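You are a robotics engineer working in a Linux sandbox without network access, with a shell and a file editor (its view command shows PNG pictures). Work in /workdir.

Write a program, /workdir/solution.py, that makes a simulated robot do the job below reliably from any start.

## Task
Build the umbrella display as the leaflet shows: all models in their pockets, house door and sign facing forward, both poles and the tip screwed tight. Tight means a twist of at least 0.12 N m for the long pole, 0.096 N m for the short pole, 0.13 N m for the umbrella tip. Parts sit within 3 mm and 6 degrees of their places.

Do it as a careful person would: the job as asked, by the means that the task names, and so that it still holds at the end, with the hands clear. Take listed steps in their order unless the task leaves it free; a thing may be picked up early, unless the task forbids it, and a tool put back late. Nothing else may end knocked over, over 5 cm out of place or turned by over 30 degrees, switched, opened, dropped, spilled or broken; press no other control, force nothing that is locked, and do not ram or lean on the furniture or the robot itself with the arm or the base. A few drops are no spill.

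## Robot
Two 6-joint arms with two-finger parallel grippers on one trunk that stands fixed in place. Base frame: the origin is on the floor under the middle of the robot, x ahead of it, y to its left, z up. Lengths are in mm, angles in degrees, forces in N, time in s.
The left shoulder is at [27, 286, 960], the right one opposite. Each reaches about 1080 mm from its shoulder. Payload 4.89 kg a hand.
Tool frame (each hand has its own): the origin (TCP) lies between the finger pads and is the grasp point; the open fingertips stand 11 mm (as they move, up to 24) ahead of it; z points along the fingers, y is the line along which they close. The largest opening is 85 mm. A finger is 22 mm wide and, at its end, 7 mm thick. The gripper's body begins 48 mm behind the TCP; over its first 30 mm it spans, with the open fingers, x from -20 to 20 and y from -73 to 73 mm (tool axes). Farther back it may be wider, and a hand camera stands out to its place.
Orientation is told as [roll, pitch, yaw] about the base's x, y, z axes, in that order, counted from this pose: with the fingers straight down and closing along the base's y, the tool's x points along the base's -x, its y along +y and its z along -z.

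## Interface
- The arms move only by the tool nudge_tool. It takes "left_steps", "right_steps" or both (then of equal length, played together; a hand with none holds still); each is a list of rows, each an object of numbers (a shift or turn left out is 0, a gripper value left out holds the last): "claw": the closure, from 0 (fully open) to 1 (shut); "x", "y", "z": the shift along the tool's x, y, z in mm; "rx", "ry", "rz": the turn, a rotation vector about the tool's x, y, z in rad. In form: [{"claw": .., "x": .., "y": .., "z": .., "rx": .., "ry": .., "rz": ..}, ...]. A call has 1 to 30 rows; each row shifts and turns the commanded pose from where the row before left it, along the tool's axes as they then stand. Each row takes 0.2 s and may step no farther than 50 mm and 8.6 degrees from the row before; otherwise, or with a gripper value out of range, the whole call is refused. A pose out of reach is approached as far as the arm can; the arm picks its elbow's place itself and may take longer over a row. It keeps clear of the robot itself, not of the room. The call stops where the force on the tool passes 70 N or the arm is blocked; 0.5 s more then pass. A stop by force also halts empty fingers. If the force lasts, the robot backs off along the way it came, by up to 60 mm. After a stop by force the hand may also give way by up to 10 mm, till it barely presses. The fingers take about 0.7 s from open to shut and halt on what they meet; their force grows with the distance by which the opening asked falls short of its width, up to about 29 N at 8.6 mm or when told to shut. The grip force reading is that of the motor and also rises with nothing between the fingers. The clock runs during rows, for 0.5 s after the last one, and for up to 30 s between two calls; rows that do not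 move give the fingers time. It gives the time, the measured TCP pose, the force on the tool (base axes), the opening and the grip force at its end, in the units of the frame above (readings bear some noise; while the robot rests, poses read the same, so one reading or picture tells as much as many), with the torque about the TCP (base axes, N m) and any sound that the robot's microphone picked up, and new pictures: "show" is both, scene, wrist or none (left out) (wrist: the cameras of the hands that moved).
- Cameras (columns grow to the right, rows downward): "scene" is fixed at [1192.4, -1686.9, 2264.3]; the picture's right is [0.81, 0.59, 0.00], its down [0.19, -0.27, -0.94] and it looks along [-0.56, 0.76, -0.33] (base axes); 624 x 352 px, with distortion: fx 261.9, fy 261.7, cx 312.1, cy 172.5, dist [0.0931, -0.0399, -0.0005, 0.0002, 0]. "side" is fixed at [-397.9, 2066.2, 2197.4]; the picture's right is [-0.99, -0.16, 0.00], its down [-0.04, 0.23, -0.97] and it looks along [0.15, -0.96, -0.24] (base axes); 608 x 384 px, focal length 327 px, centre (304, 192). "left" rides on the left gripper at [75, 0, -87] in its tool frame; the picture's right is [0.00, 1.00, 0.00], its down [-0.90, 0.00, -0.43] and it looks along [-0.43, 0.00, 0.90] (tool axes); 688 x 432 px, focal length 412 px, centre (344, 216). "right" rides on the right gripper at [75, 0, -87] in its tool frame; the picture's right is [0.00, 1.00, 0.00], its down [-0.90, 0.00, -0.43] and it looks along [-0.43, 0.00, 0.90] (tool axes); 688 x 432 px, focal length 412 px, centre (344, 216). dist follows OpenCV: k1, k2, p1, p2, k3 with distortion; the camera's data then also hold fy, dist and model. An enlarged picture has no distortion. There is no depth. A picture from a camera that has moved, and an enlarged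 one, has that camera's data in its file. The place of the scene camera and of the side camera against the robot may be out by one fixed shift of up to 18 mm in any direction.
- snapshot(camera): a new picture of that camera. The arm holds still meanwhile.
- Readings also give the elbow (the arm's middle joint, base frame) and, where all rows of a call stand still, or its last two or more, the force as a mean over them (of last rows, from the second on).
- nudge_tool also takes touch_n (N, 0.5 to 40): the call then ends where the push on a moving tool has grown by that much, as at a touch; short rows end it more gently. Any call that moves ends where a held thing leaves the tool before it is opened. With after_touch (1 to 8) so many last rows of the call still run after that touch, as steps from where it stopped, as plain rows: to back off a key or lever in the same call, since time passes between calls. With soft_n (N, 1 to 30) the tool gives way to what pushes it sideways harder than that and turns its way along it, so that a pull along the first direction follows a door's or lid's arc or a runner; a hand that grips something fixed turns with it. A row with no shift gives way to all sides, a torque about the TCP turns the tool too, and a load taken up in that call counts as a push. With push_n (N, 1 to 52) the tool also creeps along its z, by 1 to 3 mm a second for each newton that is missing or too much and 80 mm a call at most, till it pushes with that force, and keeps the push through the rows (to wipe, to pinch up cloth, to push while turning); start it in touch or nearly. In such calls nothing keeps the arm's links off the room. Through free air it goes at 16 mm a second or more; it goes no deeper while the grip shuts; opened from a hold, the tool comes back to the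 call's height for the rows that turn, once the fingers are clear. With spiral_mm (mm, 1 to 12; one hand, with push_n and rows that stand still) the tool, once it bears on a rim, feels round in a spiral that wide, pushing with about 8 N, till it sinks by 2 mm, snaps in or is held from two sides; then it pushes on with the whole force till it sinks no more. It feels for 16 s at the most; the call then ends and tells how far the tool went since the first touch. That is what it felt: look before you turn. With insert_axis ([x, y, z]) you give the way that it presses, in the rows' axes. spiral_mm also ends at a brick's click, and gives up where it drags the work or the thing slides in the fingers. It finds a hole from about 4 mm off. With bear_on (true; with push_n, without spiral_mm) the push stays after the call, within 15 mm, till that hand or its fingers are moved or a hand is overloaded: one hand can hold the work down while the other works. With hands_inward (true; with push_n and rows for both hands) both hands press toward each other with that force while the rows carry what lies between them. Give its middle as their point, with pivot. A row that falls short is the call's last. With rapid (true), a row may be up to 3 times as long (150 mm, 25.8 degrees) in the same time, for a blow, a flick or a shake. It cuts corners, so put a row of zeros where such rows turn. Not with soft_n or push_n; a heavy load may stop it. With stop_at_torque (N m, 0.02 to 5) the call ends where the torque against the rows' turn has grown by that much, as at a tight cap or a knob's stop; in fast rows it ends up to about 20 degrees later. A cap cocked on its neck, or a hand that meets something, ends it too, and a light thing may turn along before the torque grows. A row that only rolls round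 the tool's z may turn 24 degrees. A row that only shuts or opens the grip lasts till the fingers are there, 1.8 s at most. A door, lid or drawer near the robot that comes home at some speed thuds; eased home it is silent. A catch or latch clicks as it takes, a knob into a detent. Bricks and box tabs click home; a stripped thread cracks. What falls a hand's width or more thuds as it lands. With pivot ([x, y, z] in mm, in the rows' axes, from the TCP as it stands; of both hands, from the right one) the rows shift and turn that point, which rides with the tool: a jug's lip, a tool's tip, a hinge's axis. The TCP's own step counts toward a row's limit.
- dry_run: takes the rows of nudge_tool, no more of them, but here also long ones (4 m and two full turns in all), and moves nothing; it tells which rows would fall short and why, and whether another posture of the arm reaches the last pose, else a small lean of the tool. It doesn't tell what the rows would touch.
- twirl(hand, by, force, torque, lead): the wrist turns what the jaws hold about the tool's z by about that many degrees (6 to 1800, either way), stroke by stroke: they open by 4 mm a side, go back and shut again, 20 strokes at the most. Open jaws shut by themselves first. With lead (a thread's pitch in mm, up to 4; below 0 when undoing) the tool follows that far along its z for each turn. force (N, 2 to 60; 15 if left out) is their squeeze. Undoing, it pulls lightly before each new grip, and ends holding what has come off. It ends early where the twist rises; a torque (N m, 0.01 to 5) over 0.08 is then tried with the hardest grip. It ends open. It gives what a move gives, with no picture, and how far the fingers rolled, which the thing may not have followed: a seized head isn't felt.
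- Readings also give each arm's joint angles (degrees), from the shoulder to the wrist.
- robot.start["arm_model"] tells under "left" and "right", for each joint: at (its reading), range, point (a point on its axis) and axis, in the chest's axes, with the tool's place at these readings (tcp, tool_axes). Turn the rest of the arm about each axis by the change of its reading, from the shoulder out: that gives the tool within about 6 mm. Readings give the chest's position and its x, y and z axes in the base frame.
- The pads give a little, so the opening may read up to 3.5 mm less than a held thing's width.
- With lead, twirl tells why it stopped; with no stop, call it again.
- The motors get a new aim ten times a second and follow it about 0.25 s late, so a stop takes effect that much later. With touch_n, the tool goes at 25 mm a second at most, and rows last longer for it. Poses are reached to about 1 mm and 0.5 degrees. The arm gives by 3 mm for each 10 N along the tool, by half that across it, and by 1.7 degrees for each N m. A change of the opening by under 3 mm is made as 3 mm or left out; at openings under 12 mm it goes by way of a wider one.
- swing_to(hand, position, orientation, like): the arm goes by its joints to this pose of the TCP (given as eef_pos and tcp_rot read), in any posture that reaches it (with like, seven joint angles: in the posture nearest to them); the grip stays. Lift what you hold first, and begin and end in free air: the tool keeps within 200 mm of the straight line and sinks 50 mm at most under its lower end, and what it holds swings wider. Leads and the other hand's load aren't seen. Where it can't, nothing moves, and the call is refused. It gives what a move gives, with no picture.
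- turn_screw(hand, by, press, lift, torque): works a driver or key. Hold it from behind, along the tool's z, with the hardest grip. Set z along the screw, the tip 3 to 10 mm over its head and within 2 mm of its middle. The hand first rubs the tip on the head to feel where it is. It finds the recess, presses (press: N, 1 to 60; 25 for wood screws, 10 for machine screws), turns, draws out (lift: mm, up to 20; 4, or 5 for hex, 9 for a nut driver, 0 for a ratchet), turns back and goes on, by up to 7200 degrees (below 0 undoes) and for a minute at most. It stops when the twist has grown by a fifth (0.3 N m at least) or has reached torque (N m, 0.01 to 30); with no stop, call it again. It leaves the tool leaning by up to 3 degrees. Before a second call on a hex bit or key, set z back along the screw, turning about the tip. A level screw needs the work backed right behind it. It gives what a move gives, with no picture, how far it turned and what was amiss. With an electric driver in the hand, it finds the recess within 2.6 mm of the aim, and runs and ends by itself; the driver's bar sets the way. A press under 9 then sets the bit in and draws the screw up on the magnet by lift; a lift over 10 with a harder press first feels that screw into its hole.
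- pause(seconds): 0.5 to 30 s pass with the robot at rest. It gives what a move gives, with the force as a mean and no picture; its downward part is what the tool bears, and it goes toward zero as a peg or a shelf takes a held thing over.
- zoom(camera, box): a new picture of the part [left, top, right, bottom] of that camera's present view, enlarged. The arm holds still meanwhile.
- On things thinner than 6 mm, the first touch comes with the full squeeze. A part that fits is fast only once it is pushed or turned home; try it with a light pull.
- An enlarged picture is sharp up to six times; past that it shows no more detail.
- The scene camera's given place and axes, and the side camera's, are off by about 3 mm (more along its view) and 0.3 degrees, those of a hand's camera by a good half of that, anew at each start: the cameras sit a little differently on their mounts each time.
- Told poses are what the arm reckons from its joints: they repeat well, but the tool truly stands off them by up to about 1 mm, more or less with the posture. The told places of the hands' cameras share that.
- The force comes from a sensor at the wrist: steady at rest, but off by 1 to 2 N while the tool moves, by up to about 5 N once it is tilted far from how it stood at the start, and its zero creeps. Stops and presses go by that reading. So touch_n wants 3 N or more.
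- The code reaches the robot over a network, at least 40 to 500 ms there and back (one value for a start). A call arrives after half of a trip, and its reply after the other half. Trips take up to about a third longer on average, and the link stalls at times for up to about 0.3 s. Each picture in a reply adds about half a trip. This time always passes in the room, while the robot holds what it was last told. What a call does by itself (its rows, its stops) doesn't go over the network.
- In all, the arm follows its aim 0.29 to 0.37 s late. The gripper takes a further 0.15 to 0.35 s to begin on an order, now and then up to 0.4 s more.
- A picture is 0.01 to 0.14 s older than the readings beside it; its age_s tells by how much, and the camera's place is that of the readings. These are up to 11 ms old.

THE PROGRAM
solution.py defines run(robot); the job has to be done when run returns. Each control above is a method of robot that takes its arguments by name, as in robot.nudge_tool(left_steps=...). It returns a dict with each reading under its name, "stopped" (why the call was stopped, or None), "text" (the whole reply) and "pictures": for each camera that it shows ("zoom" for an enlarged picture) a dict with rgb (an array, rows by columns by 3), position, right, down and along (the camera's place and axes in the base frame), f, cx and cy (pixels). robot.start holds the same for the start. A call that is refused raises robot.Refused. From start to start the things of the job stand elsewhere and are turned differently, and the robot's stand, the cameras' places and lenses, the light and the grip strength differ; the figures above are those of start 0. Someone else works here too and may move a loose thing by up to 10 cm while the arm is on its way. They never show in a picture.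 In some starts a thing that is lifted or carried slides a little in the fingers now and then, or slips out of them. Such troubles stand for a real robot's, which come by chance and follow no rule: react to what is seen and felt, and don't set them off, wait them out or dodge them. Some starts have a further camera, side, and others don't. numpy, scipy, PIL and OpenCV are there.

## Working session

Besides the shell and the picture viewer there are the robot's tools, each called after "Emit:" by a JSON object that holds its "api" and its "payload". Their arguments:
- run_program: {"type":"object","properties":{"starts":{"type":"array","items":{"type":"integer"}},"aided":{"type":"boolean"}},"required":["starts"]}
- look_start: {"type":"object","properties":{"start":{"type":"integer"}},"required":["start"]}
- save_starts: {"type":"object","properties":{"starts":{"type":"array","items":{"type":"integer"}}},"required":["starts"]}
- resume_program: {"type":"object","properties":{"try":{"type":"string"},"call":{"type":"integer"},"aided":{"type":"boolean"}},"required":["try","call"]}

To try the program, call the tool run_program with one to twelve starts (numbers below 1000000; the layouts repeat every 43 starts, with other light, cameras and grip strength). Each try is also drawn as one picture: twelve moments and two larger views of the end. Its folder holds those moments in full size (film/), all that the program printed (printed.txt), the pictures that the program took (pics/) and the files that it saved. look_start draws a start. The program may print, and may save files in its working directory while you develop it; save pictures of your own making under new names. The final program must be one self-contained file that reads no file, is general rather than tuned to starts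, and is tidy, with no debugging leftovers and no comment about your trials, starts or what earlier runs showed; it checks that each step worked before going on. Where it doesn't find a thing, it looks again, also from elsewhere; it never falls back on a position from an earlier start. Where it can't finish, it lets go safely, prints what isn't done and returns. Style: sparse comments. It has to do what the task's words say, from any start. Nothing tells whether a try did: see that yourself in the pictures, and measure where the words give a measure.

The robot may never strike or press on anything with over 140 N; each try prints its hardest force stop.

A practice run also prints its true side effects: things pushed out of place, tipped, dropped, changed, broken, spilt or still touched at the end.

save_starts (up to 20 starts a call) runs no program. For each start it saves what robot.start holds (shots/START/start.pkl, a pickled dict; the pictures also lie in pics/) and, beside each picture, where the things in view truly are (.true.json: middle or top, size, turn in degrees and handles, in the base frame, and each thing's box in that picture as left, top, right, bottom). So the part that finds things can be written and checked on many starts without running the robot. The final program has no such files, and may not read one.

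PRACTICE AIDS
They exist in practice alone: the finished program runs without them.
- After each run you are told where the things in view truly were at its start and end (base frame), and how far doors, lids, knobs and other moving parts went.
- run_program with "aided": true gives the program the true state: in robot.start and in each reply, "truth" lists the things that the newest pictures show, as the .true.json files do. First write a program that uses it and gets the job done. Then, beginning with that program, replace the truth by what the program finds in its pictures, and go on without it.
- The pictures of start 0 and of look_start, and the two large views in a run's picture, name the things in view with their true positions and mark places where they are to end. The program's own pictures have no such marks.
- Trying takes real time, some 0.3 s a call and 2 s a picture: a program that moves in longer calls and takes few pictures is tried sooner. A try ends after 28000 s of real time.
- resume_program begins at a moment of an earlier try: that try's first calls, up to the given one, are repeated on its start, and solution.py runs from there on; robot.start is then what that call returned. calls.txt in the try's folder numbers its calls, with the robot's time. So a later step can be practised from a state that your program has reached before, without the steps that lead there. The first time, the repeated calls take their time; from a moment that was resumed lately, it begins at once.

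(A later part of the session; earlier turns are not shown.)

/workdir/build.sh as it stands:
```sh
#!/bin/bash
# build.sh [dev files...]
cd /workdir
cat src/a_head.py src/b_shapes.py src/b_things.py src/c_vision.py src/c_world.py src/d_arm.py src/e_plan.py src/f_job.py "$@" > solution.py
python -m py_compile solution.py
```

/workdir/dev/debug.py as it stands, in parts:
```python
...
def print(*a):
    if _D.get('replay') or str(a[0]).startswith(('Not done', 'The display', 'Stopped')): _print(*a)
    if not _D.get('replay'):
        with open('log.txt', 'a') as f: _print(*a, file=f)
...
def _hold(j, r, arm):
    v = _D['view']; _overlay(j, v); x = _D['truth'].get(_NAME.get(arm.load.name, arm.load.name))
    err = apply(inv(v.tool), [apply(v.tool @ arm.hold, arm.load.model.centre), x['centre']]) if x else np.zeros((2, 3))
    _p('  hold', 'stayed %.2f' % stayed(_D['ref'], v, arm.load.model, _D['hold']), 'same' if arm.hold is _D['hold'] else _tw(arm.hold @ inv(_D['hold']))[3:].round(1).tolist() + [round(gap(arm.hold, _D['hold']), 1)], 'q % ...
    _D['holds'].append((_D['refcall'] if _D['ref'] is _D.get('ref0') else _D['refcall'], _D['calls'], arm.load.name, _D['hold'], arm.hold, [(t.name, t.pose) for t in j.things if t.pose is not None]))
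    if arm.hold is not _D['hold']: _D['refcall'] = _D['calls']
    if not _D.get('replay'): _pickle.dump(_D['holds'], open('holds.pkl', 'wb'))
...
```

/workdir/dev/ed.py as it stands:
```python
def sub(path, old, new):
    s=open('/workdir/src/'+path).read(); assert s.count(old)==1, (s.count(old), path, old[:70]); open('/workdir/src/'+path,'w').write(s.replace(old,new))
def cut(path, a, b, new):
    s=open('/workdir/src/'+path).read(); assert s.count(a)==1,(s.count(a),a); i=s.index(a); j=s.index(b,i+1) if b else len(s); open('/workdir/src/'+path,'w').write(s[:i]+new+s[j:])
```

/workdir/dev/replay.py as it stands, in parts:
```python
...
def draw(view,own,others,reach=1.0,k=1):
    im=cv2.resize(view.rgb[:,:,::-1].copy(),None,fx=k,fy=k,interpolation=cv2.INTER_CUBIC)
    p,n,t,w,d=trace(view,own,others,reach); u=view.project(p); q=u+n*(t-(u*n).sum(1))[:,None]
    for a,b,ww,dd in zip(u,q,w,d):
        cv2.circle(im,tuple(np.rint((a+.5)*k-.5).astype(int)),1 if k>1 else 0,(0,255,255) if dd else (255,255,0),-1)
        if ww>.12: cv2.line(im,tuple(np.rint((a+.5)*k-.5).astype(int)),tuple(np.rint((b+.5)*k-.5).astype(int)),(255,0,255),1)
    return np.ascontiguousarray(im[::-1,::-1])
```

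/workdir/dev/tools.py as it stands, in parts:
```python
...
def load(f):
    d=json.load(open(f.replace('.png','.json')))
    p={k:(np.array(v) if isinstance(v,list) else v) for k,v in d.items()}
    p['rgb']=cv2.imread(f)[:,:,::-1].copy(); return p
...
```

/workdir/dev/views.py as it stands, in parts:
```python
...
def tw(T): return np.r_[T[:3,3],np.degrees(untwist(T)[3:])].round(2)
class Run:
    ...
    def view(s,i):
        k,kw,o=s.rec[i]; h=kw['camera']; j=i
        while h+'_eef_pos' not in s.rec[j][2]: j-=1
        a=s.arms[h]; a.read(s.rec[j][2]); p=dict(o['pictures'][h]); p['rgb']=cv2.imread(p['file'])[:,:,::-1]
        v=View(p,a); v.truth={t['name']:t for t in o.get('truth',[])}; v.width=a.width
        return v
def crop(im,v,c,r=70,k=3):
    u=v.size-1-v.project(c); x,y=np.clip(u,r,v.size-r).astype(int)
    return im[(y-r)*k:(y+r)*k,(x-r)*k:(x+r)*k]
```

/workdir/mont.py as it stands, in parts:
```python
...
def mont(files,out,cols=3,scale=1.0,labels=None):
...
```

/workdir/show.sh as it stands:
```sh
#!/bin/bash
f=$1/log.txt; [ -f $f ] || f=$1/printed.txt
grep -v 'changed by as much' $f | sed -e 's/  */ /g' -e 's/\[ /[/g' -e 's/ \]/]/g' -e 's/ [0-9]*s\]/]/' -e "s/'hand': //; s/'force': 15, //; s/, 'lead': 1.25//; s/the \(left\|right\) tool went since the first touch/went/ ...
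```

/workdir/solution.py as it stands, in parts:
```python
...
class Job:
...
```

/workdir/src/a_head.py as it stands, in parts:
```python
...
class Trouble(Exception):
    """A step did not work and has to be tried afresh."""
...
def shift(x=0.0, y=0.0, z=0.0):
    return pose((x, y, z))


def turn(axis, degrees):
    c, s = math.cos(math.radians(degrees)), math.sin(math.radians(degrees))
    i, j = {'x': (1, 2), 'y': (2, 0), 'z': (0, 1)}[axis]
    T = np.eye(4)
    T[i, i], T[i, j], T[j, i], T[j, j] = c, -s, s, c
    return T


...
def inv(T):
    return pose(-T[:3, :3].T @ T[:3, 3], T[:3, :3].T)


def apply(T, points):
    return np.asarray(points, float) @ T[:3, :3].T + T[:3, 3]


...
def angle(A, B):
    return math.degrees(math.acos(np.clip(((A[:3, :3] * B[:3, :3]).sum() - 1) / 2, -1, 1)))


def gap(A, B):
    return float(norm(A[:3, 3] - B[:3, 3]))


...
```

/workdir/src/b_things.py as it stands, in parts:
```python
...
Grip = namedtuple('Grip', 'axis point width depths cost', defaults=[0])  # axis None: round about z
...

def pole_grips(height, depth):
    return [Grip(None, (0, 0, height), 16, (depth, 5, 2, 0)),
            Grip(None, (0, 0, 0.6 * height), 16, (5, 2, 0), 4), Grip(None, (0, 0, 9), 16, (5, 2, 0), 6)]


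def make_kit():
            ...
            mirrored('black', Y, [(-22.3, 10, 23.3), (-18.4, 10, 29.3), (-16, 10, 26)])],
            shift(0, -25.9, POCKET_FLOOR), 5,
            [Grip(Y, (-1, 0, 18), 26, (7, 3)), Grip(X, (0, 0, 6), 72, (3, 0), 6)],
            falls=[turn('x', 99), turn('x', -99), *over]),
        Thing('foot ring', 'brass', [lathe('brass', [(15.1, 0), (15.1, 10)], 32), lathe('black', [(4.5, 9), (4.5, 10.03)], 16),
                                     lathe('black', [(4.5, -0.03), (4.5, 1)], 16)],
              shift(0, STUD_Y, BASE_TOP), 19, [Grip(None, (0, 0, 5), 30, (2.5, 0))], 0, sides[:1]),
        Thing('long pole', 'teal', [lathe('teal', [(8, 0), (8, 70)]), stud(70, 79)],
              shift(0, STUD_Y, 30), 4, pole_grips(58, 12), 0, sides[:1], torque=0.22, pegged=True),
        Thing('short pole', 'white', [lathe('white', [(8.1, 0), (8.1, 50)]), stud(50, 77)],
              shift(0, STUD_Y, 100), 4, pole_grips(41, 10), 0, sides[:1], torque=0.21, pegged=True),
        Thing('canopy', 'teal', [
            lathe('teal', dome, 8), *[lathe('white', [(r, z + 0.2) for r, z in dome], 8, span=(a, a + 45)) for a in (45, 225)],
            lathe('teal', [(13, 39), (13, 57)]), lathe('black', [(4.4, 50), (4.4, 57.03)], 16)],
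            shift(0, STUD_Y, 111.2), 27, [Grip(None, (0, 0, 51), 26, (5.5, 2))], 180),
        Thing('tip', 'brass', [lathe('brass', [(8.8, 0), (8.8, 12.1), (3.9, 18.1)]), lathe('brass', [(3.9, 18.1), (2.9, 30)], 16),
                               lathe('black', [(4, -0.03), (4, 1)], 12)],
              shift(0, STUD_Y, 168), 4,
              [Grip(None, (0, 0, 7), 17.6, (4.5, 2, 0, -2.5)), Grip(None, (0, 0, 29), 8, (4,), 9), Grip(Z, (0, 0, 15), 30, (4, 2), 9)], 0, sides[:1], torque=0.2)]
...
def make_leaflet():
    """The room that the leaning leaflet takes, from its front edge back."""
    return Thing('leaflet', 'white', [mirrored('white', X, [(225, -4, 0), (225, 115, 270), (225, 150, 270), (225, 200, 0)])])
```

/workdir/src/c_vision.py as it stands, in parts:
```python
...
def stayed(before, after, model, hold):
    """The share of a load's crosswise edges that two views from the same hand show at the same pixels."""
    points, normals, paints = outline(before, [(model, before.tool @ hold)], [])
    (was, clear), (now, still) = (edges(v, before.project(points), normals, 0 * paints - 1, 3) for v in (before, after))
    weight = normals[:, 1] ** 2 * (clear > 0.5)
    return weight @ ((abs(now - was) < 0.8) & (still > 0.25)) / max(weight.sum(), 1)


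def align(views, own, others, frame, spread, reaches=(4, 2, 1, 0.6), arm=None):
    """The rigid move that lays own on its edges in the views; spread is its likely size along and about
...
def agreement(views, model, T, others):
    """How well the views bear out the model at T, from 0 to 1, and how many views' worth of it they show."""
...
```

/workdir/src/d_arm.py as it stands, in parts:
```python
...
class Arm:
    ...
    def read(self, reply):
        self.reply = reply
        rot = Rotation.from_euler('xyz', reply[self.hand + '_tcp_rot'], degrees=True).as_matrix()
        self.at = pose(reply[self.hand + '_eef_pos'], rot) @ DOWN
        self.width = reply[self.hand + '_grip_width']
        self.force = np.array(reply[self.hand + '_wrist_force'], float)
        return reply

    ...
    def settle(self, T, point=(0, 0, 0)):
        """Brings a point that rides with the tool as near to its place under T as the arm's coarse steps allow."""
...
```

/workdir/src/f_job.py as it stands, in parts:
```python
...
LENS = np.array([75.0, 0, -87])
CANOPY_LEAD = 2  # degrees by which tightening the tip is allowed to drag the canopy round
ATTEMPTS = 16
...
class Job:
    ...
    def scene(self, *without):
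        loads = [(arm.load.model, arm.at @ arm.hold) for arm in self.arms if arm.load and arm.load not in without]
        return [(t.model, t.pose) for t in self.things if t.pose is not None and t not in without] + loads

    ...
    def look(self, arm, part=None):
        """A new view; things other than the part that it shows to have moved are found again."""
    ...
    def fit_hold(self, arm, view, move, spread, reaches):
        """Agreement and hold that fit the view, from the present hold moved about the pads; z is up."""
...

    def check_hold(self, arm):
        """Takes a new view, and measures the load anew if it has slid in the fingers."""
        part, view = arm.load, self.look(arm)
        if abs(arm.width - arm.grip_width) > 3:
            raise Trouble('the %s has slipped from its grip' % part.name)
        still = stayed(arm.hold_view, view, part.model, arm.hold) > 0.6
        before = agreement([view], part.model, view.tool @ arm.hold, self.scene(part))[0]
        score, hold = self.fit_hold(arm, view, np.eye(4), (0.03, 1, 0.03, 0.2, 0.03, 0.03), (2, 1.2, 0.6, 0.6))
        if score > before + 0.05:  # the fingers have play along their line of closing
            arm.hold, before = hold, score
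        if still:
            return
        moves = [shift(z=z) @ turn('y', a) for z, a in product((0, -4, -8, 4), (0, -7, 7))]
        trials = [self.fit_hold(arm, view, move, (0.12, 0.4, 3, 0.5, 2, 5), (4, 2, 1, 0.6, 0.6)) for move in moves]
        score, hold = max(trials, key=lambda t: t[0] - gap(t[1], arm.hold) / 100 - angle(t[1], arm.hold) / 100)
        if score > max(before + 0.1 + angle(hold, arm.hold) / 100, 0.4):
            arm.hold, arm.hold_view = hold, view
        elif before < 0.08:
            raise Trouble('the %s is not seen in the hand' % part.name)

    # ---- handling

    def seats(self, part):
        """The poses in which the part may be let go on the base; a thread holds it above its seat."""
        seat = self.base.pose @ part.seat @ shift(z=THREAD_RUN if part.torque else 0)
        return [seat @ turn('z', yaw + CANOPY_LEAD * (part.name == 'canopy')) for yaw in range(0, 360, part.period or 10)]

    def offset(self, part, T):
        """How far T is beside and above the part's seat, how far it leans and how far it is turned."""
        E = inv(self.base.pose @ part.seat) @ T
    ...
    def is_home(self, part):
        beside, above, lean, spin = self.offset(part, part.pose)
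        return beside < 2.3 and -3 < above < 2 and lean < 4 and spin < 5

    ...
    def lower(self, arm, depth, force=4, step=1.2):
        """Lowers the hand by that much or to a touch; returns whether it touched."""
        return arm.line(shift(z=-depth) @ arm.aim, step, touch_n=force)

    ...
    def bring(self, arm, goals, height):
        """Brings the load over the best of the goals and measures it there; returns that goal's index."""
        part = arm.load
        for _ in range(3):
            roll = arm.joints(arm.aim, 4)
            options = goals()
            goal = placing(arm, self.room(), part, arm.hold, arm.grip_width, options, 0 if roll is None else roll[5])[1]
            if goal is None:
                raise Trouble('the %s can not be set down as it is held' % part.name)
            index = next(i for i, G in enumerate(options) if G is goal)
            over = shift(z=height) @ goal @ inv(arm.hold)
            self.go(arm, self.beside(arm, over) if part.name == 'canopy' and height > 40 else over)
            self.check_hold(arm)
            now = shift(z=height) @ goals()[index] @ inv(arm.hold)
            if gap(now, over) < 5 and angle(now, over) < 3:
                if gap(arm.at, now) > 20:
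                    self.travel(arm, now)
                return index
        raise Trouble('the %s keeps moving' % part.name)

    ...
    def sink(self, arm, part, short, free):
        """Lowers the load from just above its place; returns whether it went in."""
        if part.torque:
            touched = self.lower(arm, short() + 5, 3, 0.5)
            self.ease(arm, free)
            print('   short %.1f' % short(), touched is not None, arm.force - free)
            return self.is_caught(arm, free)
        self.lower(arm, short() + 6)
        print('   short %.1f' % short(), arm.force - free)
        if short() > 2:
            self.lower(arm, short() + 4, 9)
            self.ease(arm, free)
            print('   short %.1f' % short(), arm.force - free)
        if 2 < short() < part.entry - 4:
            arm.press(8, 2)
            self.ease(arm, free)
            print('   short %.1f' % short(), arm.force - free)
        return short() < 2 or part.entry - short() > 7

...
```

View /workdir/pics/m2.png

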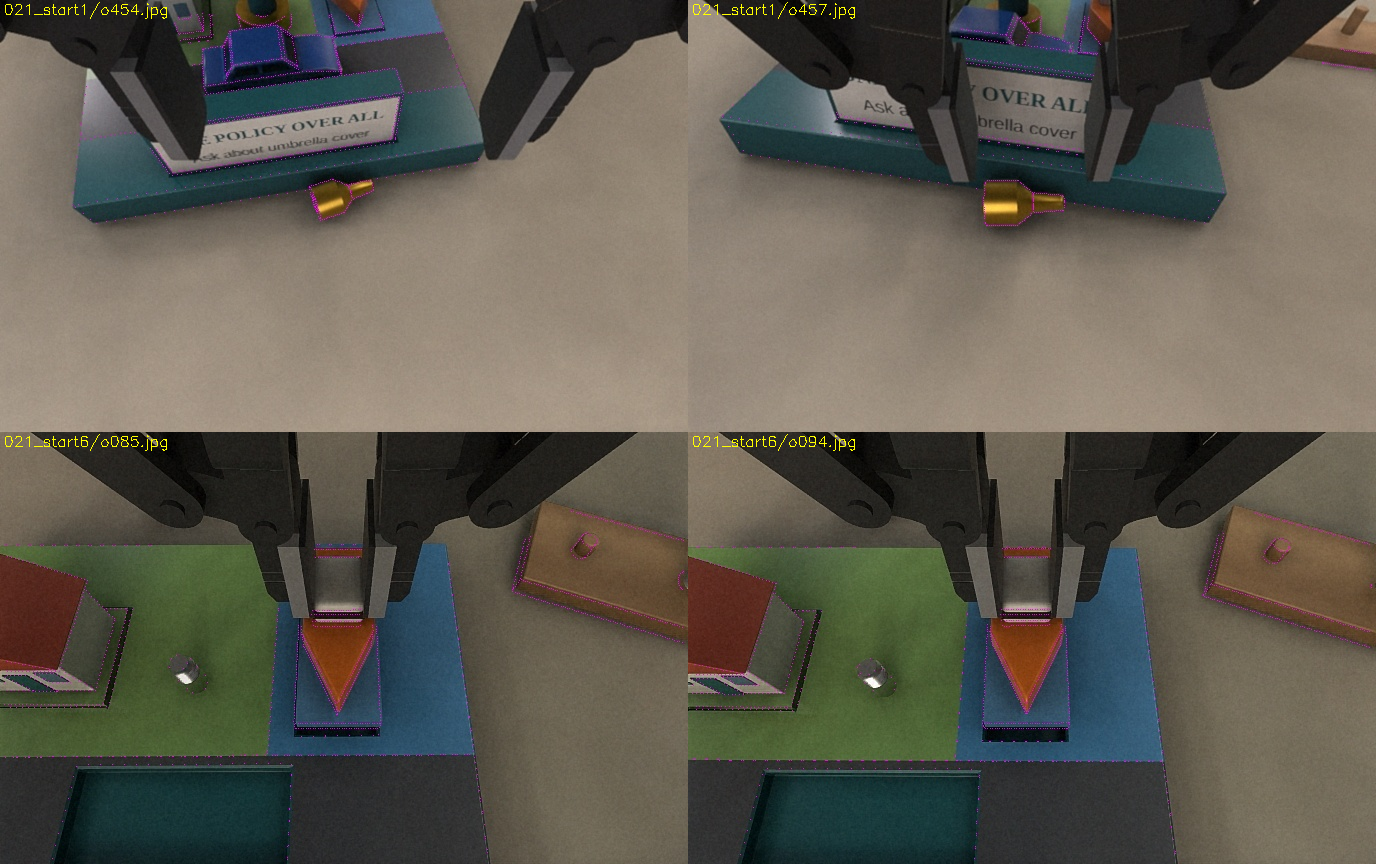

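View /workdir/pics/m.png

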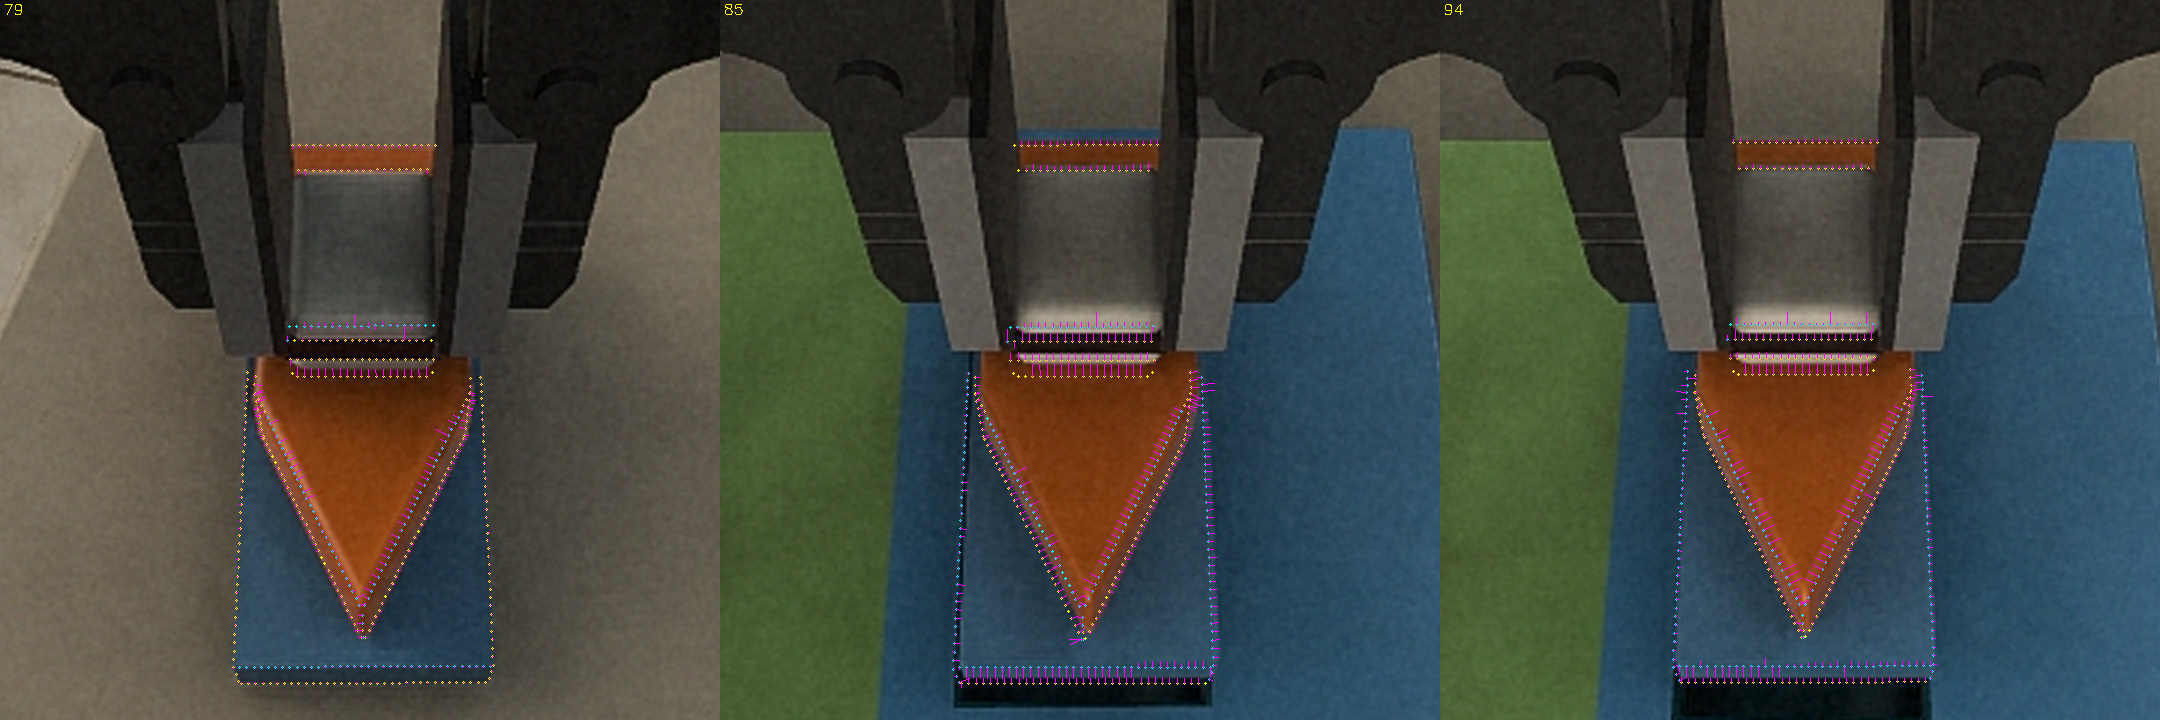

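```bash
cd /workdir; ./show.sh runs/021_start4 | sed -n '/== tip/,/INSTALLED tip/p' | grep hold | cut -c1-130; cat > dev/t_h2.py <<'E'
exec(open('dev/views.py').read())
base,board,parts=make_kit(); K={t.name:t for t in [base,board,*parts,make_leaflet()]}
ims=[]
for a in sys.argv[1:]:
    run,c=a.split(':'); c=int(c); run='runs/'+run; R=Run(run); H=pickle.load(open(run+'/holds.pkl','rb'))
    h=[h for h in H if h[1]>=c][0]; v=R.view(h[1]); part=K[h[2]]; others=[(K[n].model,T) for n,T in h[5]]
    own=[(part.model,v.tool@h[4])]+[(K[n].model,T) for n,T in h[5] if K[n].stacked]
    ims.append(crop(draw(v,own,[],1.5,4),v,apply(own[0][1],(0,0,0)),60,4))
mont(ims,'pics/m.png',3,1,sys.argv[1:])
E
python dev/t_h2.py 021_start4:380 021_start4:383 021_start4:486 021_start6:440 021_start2:390 021_start7:416
```

```text
[379] hold stayed 0.90 same q 0.37 est-true [-0. -1.2 -0.2] tilt 0/0 off [-0.7 -1.4 30.3]
[382] hold stayed 0.89 same q 0.52 est-true [-0.7 -0.9 -0.4] tilt 0/0 off [0.2 0.5 15.5]
[393] hold stayed 0.73 same q 0.38 est-true [-0.9 -1. 0.] tilt 0/2 off [0.5 1.7 16.4]
[404] hold stayed 0.70 same q 0.56 est-true [-0.4 -0.3 -0.4] tilt 0/2 off [-0.5 -1.7 16.4]
[415] hold stayed 0.81 same q 0.55 est-true [-0.4 -1. -0.3] tilt 0/1 off [0.4 3.6 16.5]
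[426] hold stayed 0.78 same q 0.53 est-true [-0.9 -1.1 -0.8] tilt 0/2 off [-0.6 -3.8 15.7]
[437] hold stayed 0.83 same q 0.53 est-true [-0.2 -0.4 -0.4] tilt 0/1 off [0.7 5. 16.5]
[448] hold stayed 0.79 same q 0.37 est-true [-0.9 -1.2 -0.5] tilt 0/1 off [-0.5 -4.6 15.6]
[460] hold stayed 0.65 same q 0.69 est-true [-0.5 -0.7 -0.4] tilt 0/1 off [93.5 -179.3 -144.2]
[484] hold stayed 0.10 [0.0, 2.6, 0.0, 3.2] q 0.51 est-true [-1. -0.7 0.1] tilt 3/0 off [-1. -1.1 27.9]
[487] hold stayed 0.78 same q 0.49 est-true [-0.3 -0.8 -0.2] tilt 0/3 off [-0.2 -0.2 16.2]
```

View /workdir/pics/m.png

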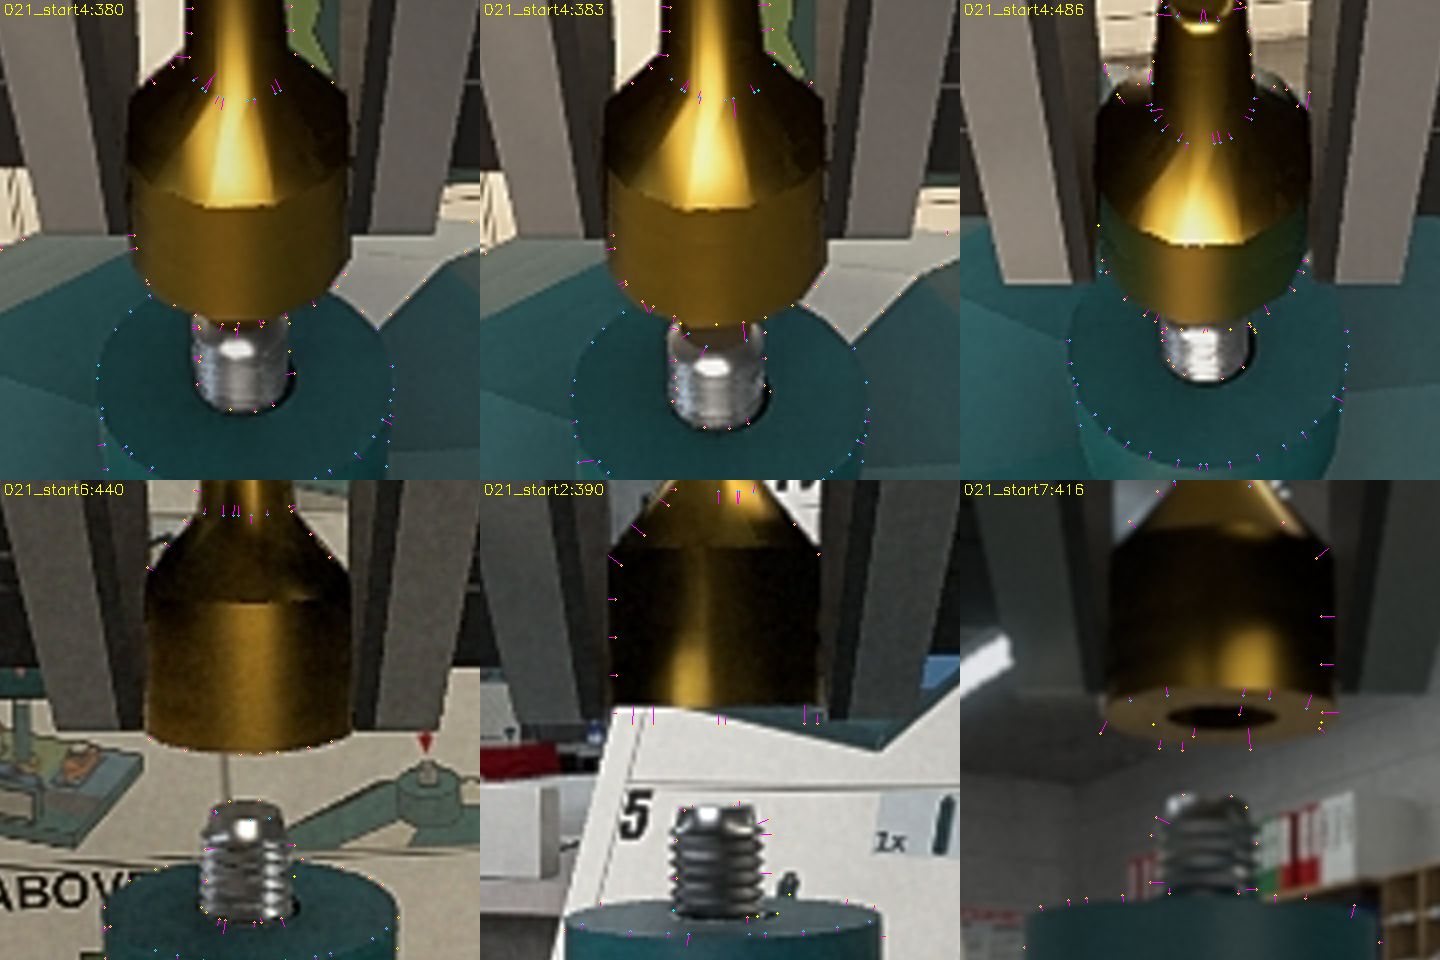

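```bash
cd /workdir; cat > dev/t_h3.py <<'E'
exec(open('dev/views.py').read())
ims=[]
for a in sys.argv[1:]:
    run,c=a.split(':'); c=int(c); run='runs/'+run; R=Run(run); H=pickle.load(open(run+'/holds.pkl','rb'))
    J=Job(R.fake); K={t.name:t for t in J.things}
    h=[h for h in H if h[1]>=c][0]; v=R.view(h[1]); part=K[h[2]]; arm=v.arm
    for n,T in h[5]: K[n].pose=T
    arm.load,arm.hold=part,h[4]; J.arms=[arm]
    before=agreement([v],part.model,v.tool@arm.hold,J.scene(part))[0]
    score,hold=J.fit_hold(arm,v,np.eye(4),(0.03,1,0.03,0.2,0.03,0.03),(2,1.2,0.6,0.6))
    print(a,'q %.2f %.2f'%(before,score),tw(hold@inv(arm.hold))[:3],end=' '); arm.hold=hold
    t=K['short pole' if part.name=='tip' else 'long pole']
    move=align([v],[(t.model,t.pose)],J.scene(t),t.pose,(0.6,0.6,0.1,0.01,0.01,0.01),(1.2,0.8,0.6))
    print('stud',v.tool[:3,:3].T@(move@t.pose-t.pose)[:3,3],agreement([v],t.model,t.pose,J.scene(t))[0],agreement([v],t.model,move@t.pose,J.scene(t))[0]); t.pose=move@t.pose
    im=draw(v,[(t.model,t.pose)],J.scene(t),1.0,4); im2=draw(v,[(part.model,v.tool@hold)],J.scene(part),1.0,4); base=draw(v,[(t.model,shift(z=5000))],[],1,4) if 0 else None
    ims.append(crop(np.maximum(im,im2),v,apply(v.tool@hold,(0,0,0)),60,4))
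mont(ims,'pics/m.png',3,1,sys.argv[1:])
E
python dev/t_h3.py 021_start4:380 021_start4:383 021_start4:486 021_start6:440 021_start2:390 021_start7:416
```

```text
021_start4:380 q 0.52 0.53 [-0.    0.52 -0.  ] stud [ 0.54  0.17 -0.13] 0.0 0.0
021_start4:383 q 0.38 0.53 [0.01 0.68 0.  ] stud [ 0.15  0.24 -0.04] 0.0 0.0
021_start4:486 q 0.48 0.48 [ 0.   -0.05  0.  ] stud [0. 0. 0.] 0.0 0.0
021_start6:440 q 0.75 0.75 [-0.   -0.38 -0.  ] stud [ 0.07  0.37 -0.06] 0.0 0.0
021_start2:390 q 0.32 0.35 [-0.    0.54 -0.  ] stud [ 0.04  0.29 -0.02] 0.0 0.0
021_start7:416 q 0.29 0.46 [-0.  -0.9 -0. ] stud [-0.01 -0.09  0.06] 0.0 0.0
```

View /workdir/pics/m.png

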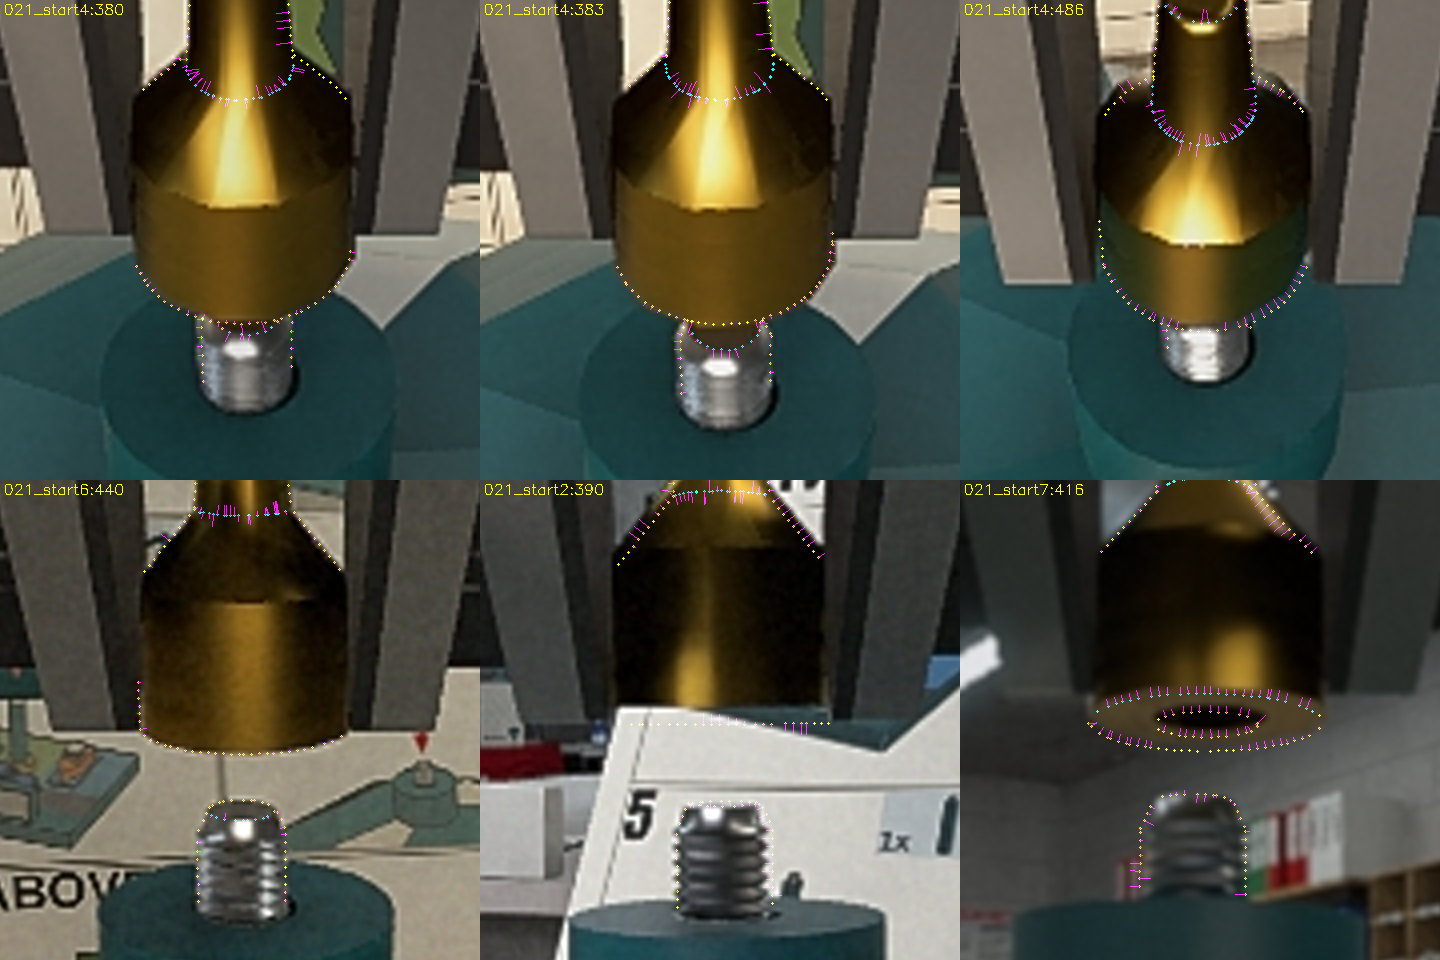

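```bash
cd /workdir; python - <<'E'
exec(open('dev/ed.py').read())
cut('f_job.py','    def check_hold(self, arm):','    # ---- handling','''    def check_hold(self, arm):
        """Takes a new view and measures the load anew: sideways always, as the fingers have play, else if it has slid."""
        part, view = arm.load, self.look(arm)
        if abs(arm.width - arm.grip_width) > 3:
            raise Trouble('the %s has slipped from its grip' % part.name)
        still = stayed(arm.hold_view, view, part.model, arm.hold) > 0.6
        before = agreement([view], part.model, view.tool @ arm.hold, self.scene(part))[0]
        score, hold = self.fit_hold(arm, view, np.eye(4), (0.03, 1, 0.03, 0.4, 0.03, 0.03), (2, 1.2, 0.6, 0.6))
        if score > before - 0.03:
            arm.hold, before = hold, score
        if not still:
            moves = [shift(z=z) @ turn('y', a) for z, a in product((0, -4, -8, 4), (0, -7, 7))]
            trials = [self.fit_hold(arm, view, move, (0.12, 0.4, 3, 0.5, 2, 5), (4, 2, 1, 0.6, 0.6)) for move in moves]
            score, hold = max(trials, key=lambda t: t[0] - gap(t[1], arm.hold) / 100 - angle(t[1], arm.hold) / 100)
            if score > max(before + 0.1 + angle(hold, arm.hold) / 100, 0.4):
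                arm.hold, arm.hold_view = hold, view
            elif before < 0.08:
                raise Trouble('the %s is not seen in the hand' % part.name)
        return view

    def stud_shift(self, view):
        """How far the view shows the topmost pole beside its place in the stack."""
        for pole in reversed(self.parts):
            if pole.fixed and pole.torque:
                spread = (0.5, 0.5, 0.1, 0.01, 0.01, 0.01)
                return align([view], [(pole.model, pole.pose)], self.scene(pole), pole.pose, spread, (1.2, 0.8, 0.6))
        return np.eye(4)

''')
sub('f_job.py','''            self.check_hold(arm)
            arm.settle(aside @''','''            view = self.check_hold(arm)
            if part.torque:
                aside = aside @ self.stud_shift(view)
            arm.settle(aside @''')
sub('f_job.py','CANOPY_LEAD = 2 ','CANOPY_LEAD = 3.5 ')
sub('f_job.py','''            touched = self.lower(arm, short() + 5, 3, 0.5)''','''            self.lower(arm, short() + 5, 3, 0.5)''')
sub('f_job.py','''short(), touched is not None, arm''','''short(), arm''')
sub('b_things.py','def pole_grips(height, depth):','def pole_grips(height, depth, length):')
sub('b_things.py','''(0, 0, 9), 16, (5, 2, 0), 6)]''','''(0, 0, 9), 16, (5, 2, 0), 6),
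            Grip(Z, (0, 0, length / 2), length, (4, 2), 9)]''')
sub('b_things.py','pole_grips(58, 12)','pole_grips(58, 12, 79)')
sub('b_things.py','pole_grips(41, 10)','pole_grips(41, 10, 77)')
sub('f_job.py','and lean < 4 and spin < 5','and lean < 4 and spin < 5.5')
E
sed -i "s/'same' if arm.hold is _D\['hold'\] else/'same %.1f' % (arm.hold - _D['hold'])[1, 3] if arm.hold_view is _D['ref'] else/; s/if arm.hold is not _D\['hold'\]: _D\['refcall'\]/if arm.hold_view is not _D['ref']: _D['refcall']/" dev/debug.py
./build.sh dev/debug.py; python dev/t_plan.py
```

```text
 0 tip L15/15(1.9)  3.5s
 1 tip STAGE L0/0(0.2)  6.9s
 2 tip L30/60(7.6)  4.7s
 3 house R0/0(1.9) tip L30/60(7.8)  3.7s
 4 tip L15/15(1.8)  2.1s
 5 long  R15/15(2.0) tip L15/75(8.7)  5.1s
 6  2.1s
 7 long  R15/15(2.2) short R15/15(2.0) tip L30/60(7.6)  4.7s
 8 long  R15/15(2.1)  2.1s
 9 tip STAGE L15/15(1.7)  4.8s
10 long  R0/0(1.5) short R0/0(1.5) tip L30/60(7.7)  4.8s
11 tip L30/60(7.6)  4.8s
12 long  R15/15(2.0) tip L30/60(10.1)  5.2s
13 tip L30/60(7.8)  4.6s
14  2.2s
15 long  R0/0(1.7) short R0/0(1.7) tip R30/60(9.3)  5.9s
16 tip L30/60(7.6)  3.5s
17 tip L30/60(7.7)  5.5s
18 long  R0/0(1.7) short R0/0(1.7) tip R0/0(1.8)  3.2s
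19  2.2s
20 tip STAGE L0/0(3.3)  8.0s
21 long  R0/0(1.7) tip STAGE L0/0(6.5)  8.6s
22 foot  L15/15(2.1) tip L30/60(8.0)  4.9s
23 house R30/30(4.1) tip STAGE L0/0(0.0)  7.3s
24 tip STAGE L0/0(3.2)  8.4s
25 long  R15/15(2.1) tip L30/60(7.7)  6.4s
26 car R0/0(2.0) long  R0/0(1.7) tip L30/60(8.5)  5.5s
27 tip STAGE R0/0(6.2)  7.6s
28 tip L30/60(7.8)  4.3s
29 tip L30/60(7.7)  4.6s
30 tip L30/60(8.1)  4.7s
31  2.0s
```

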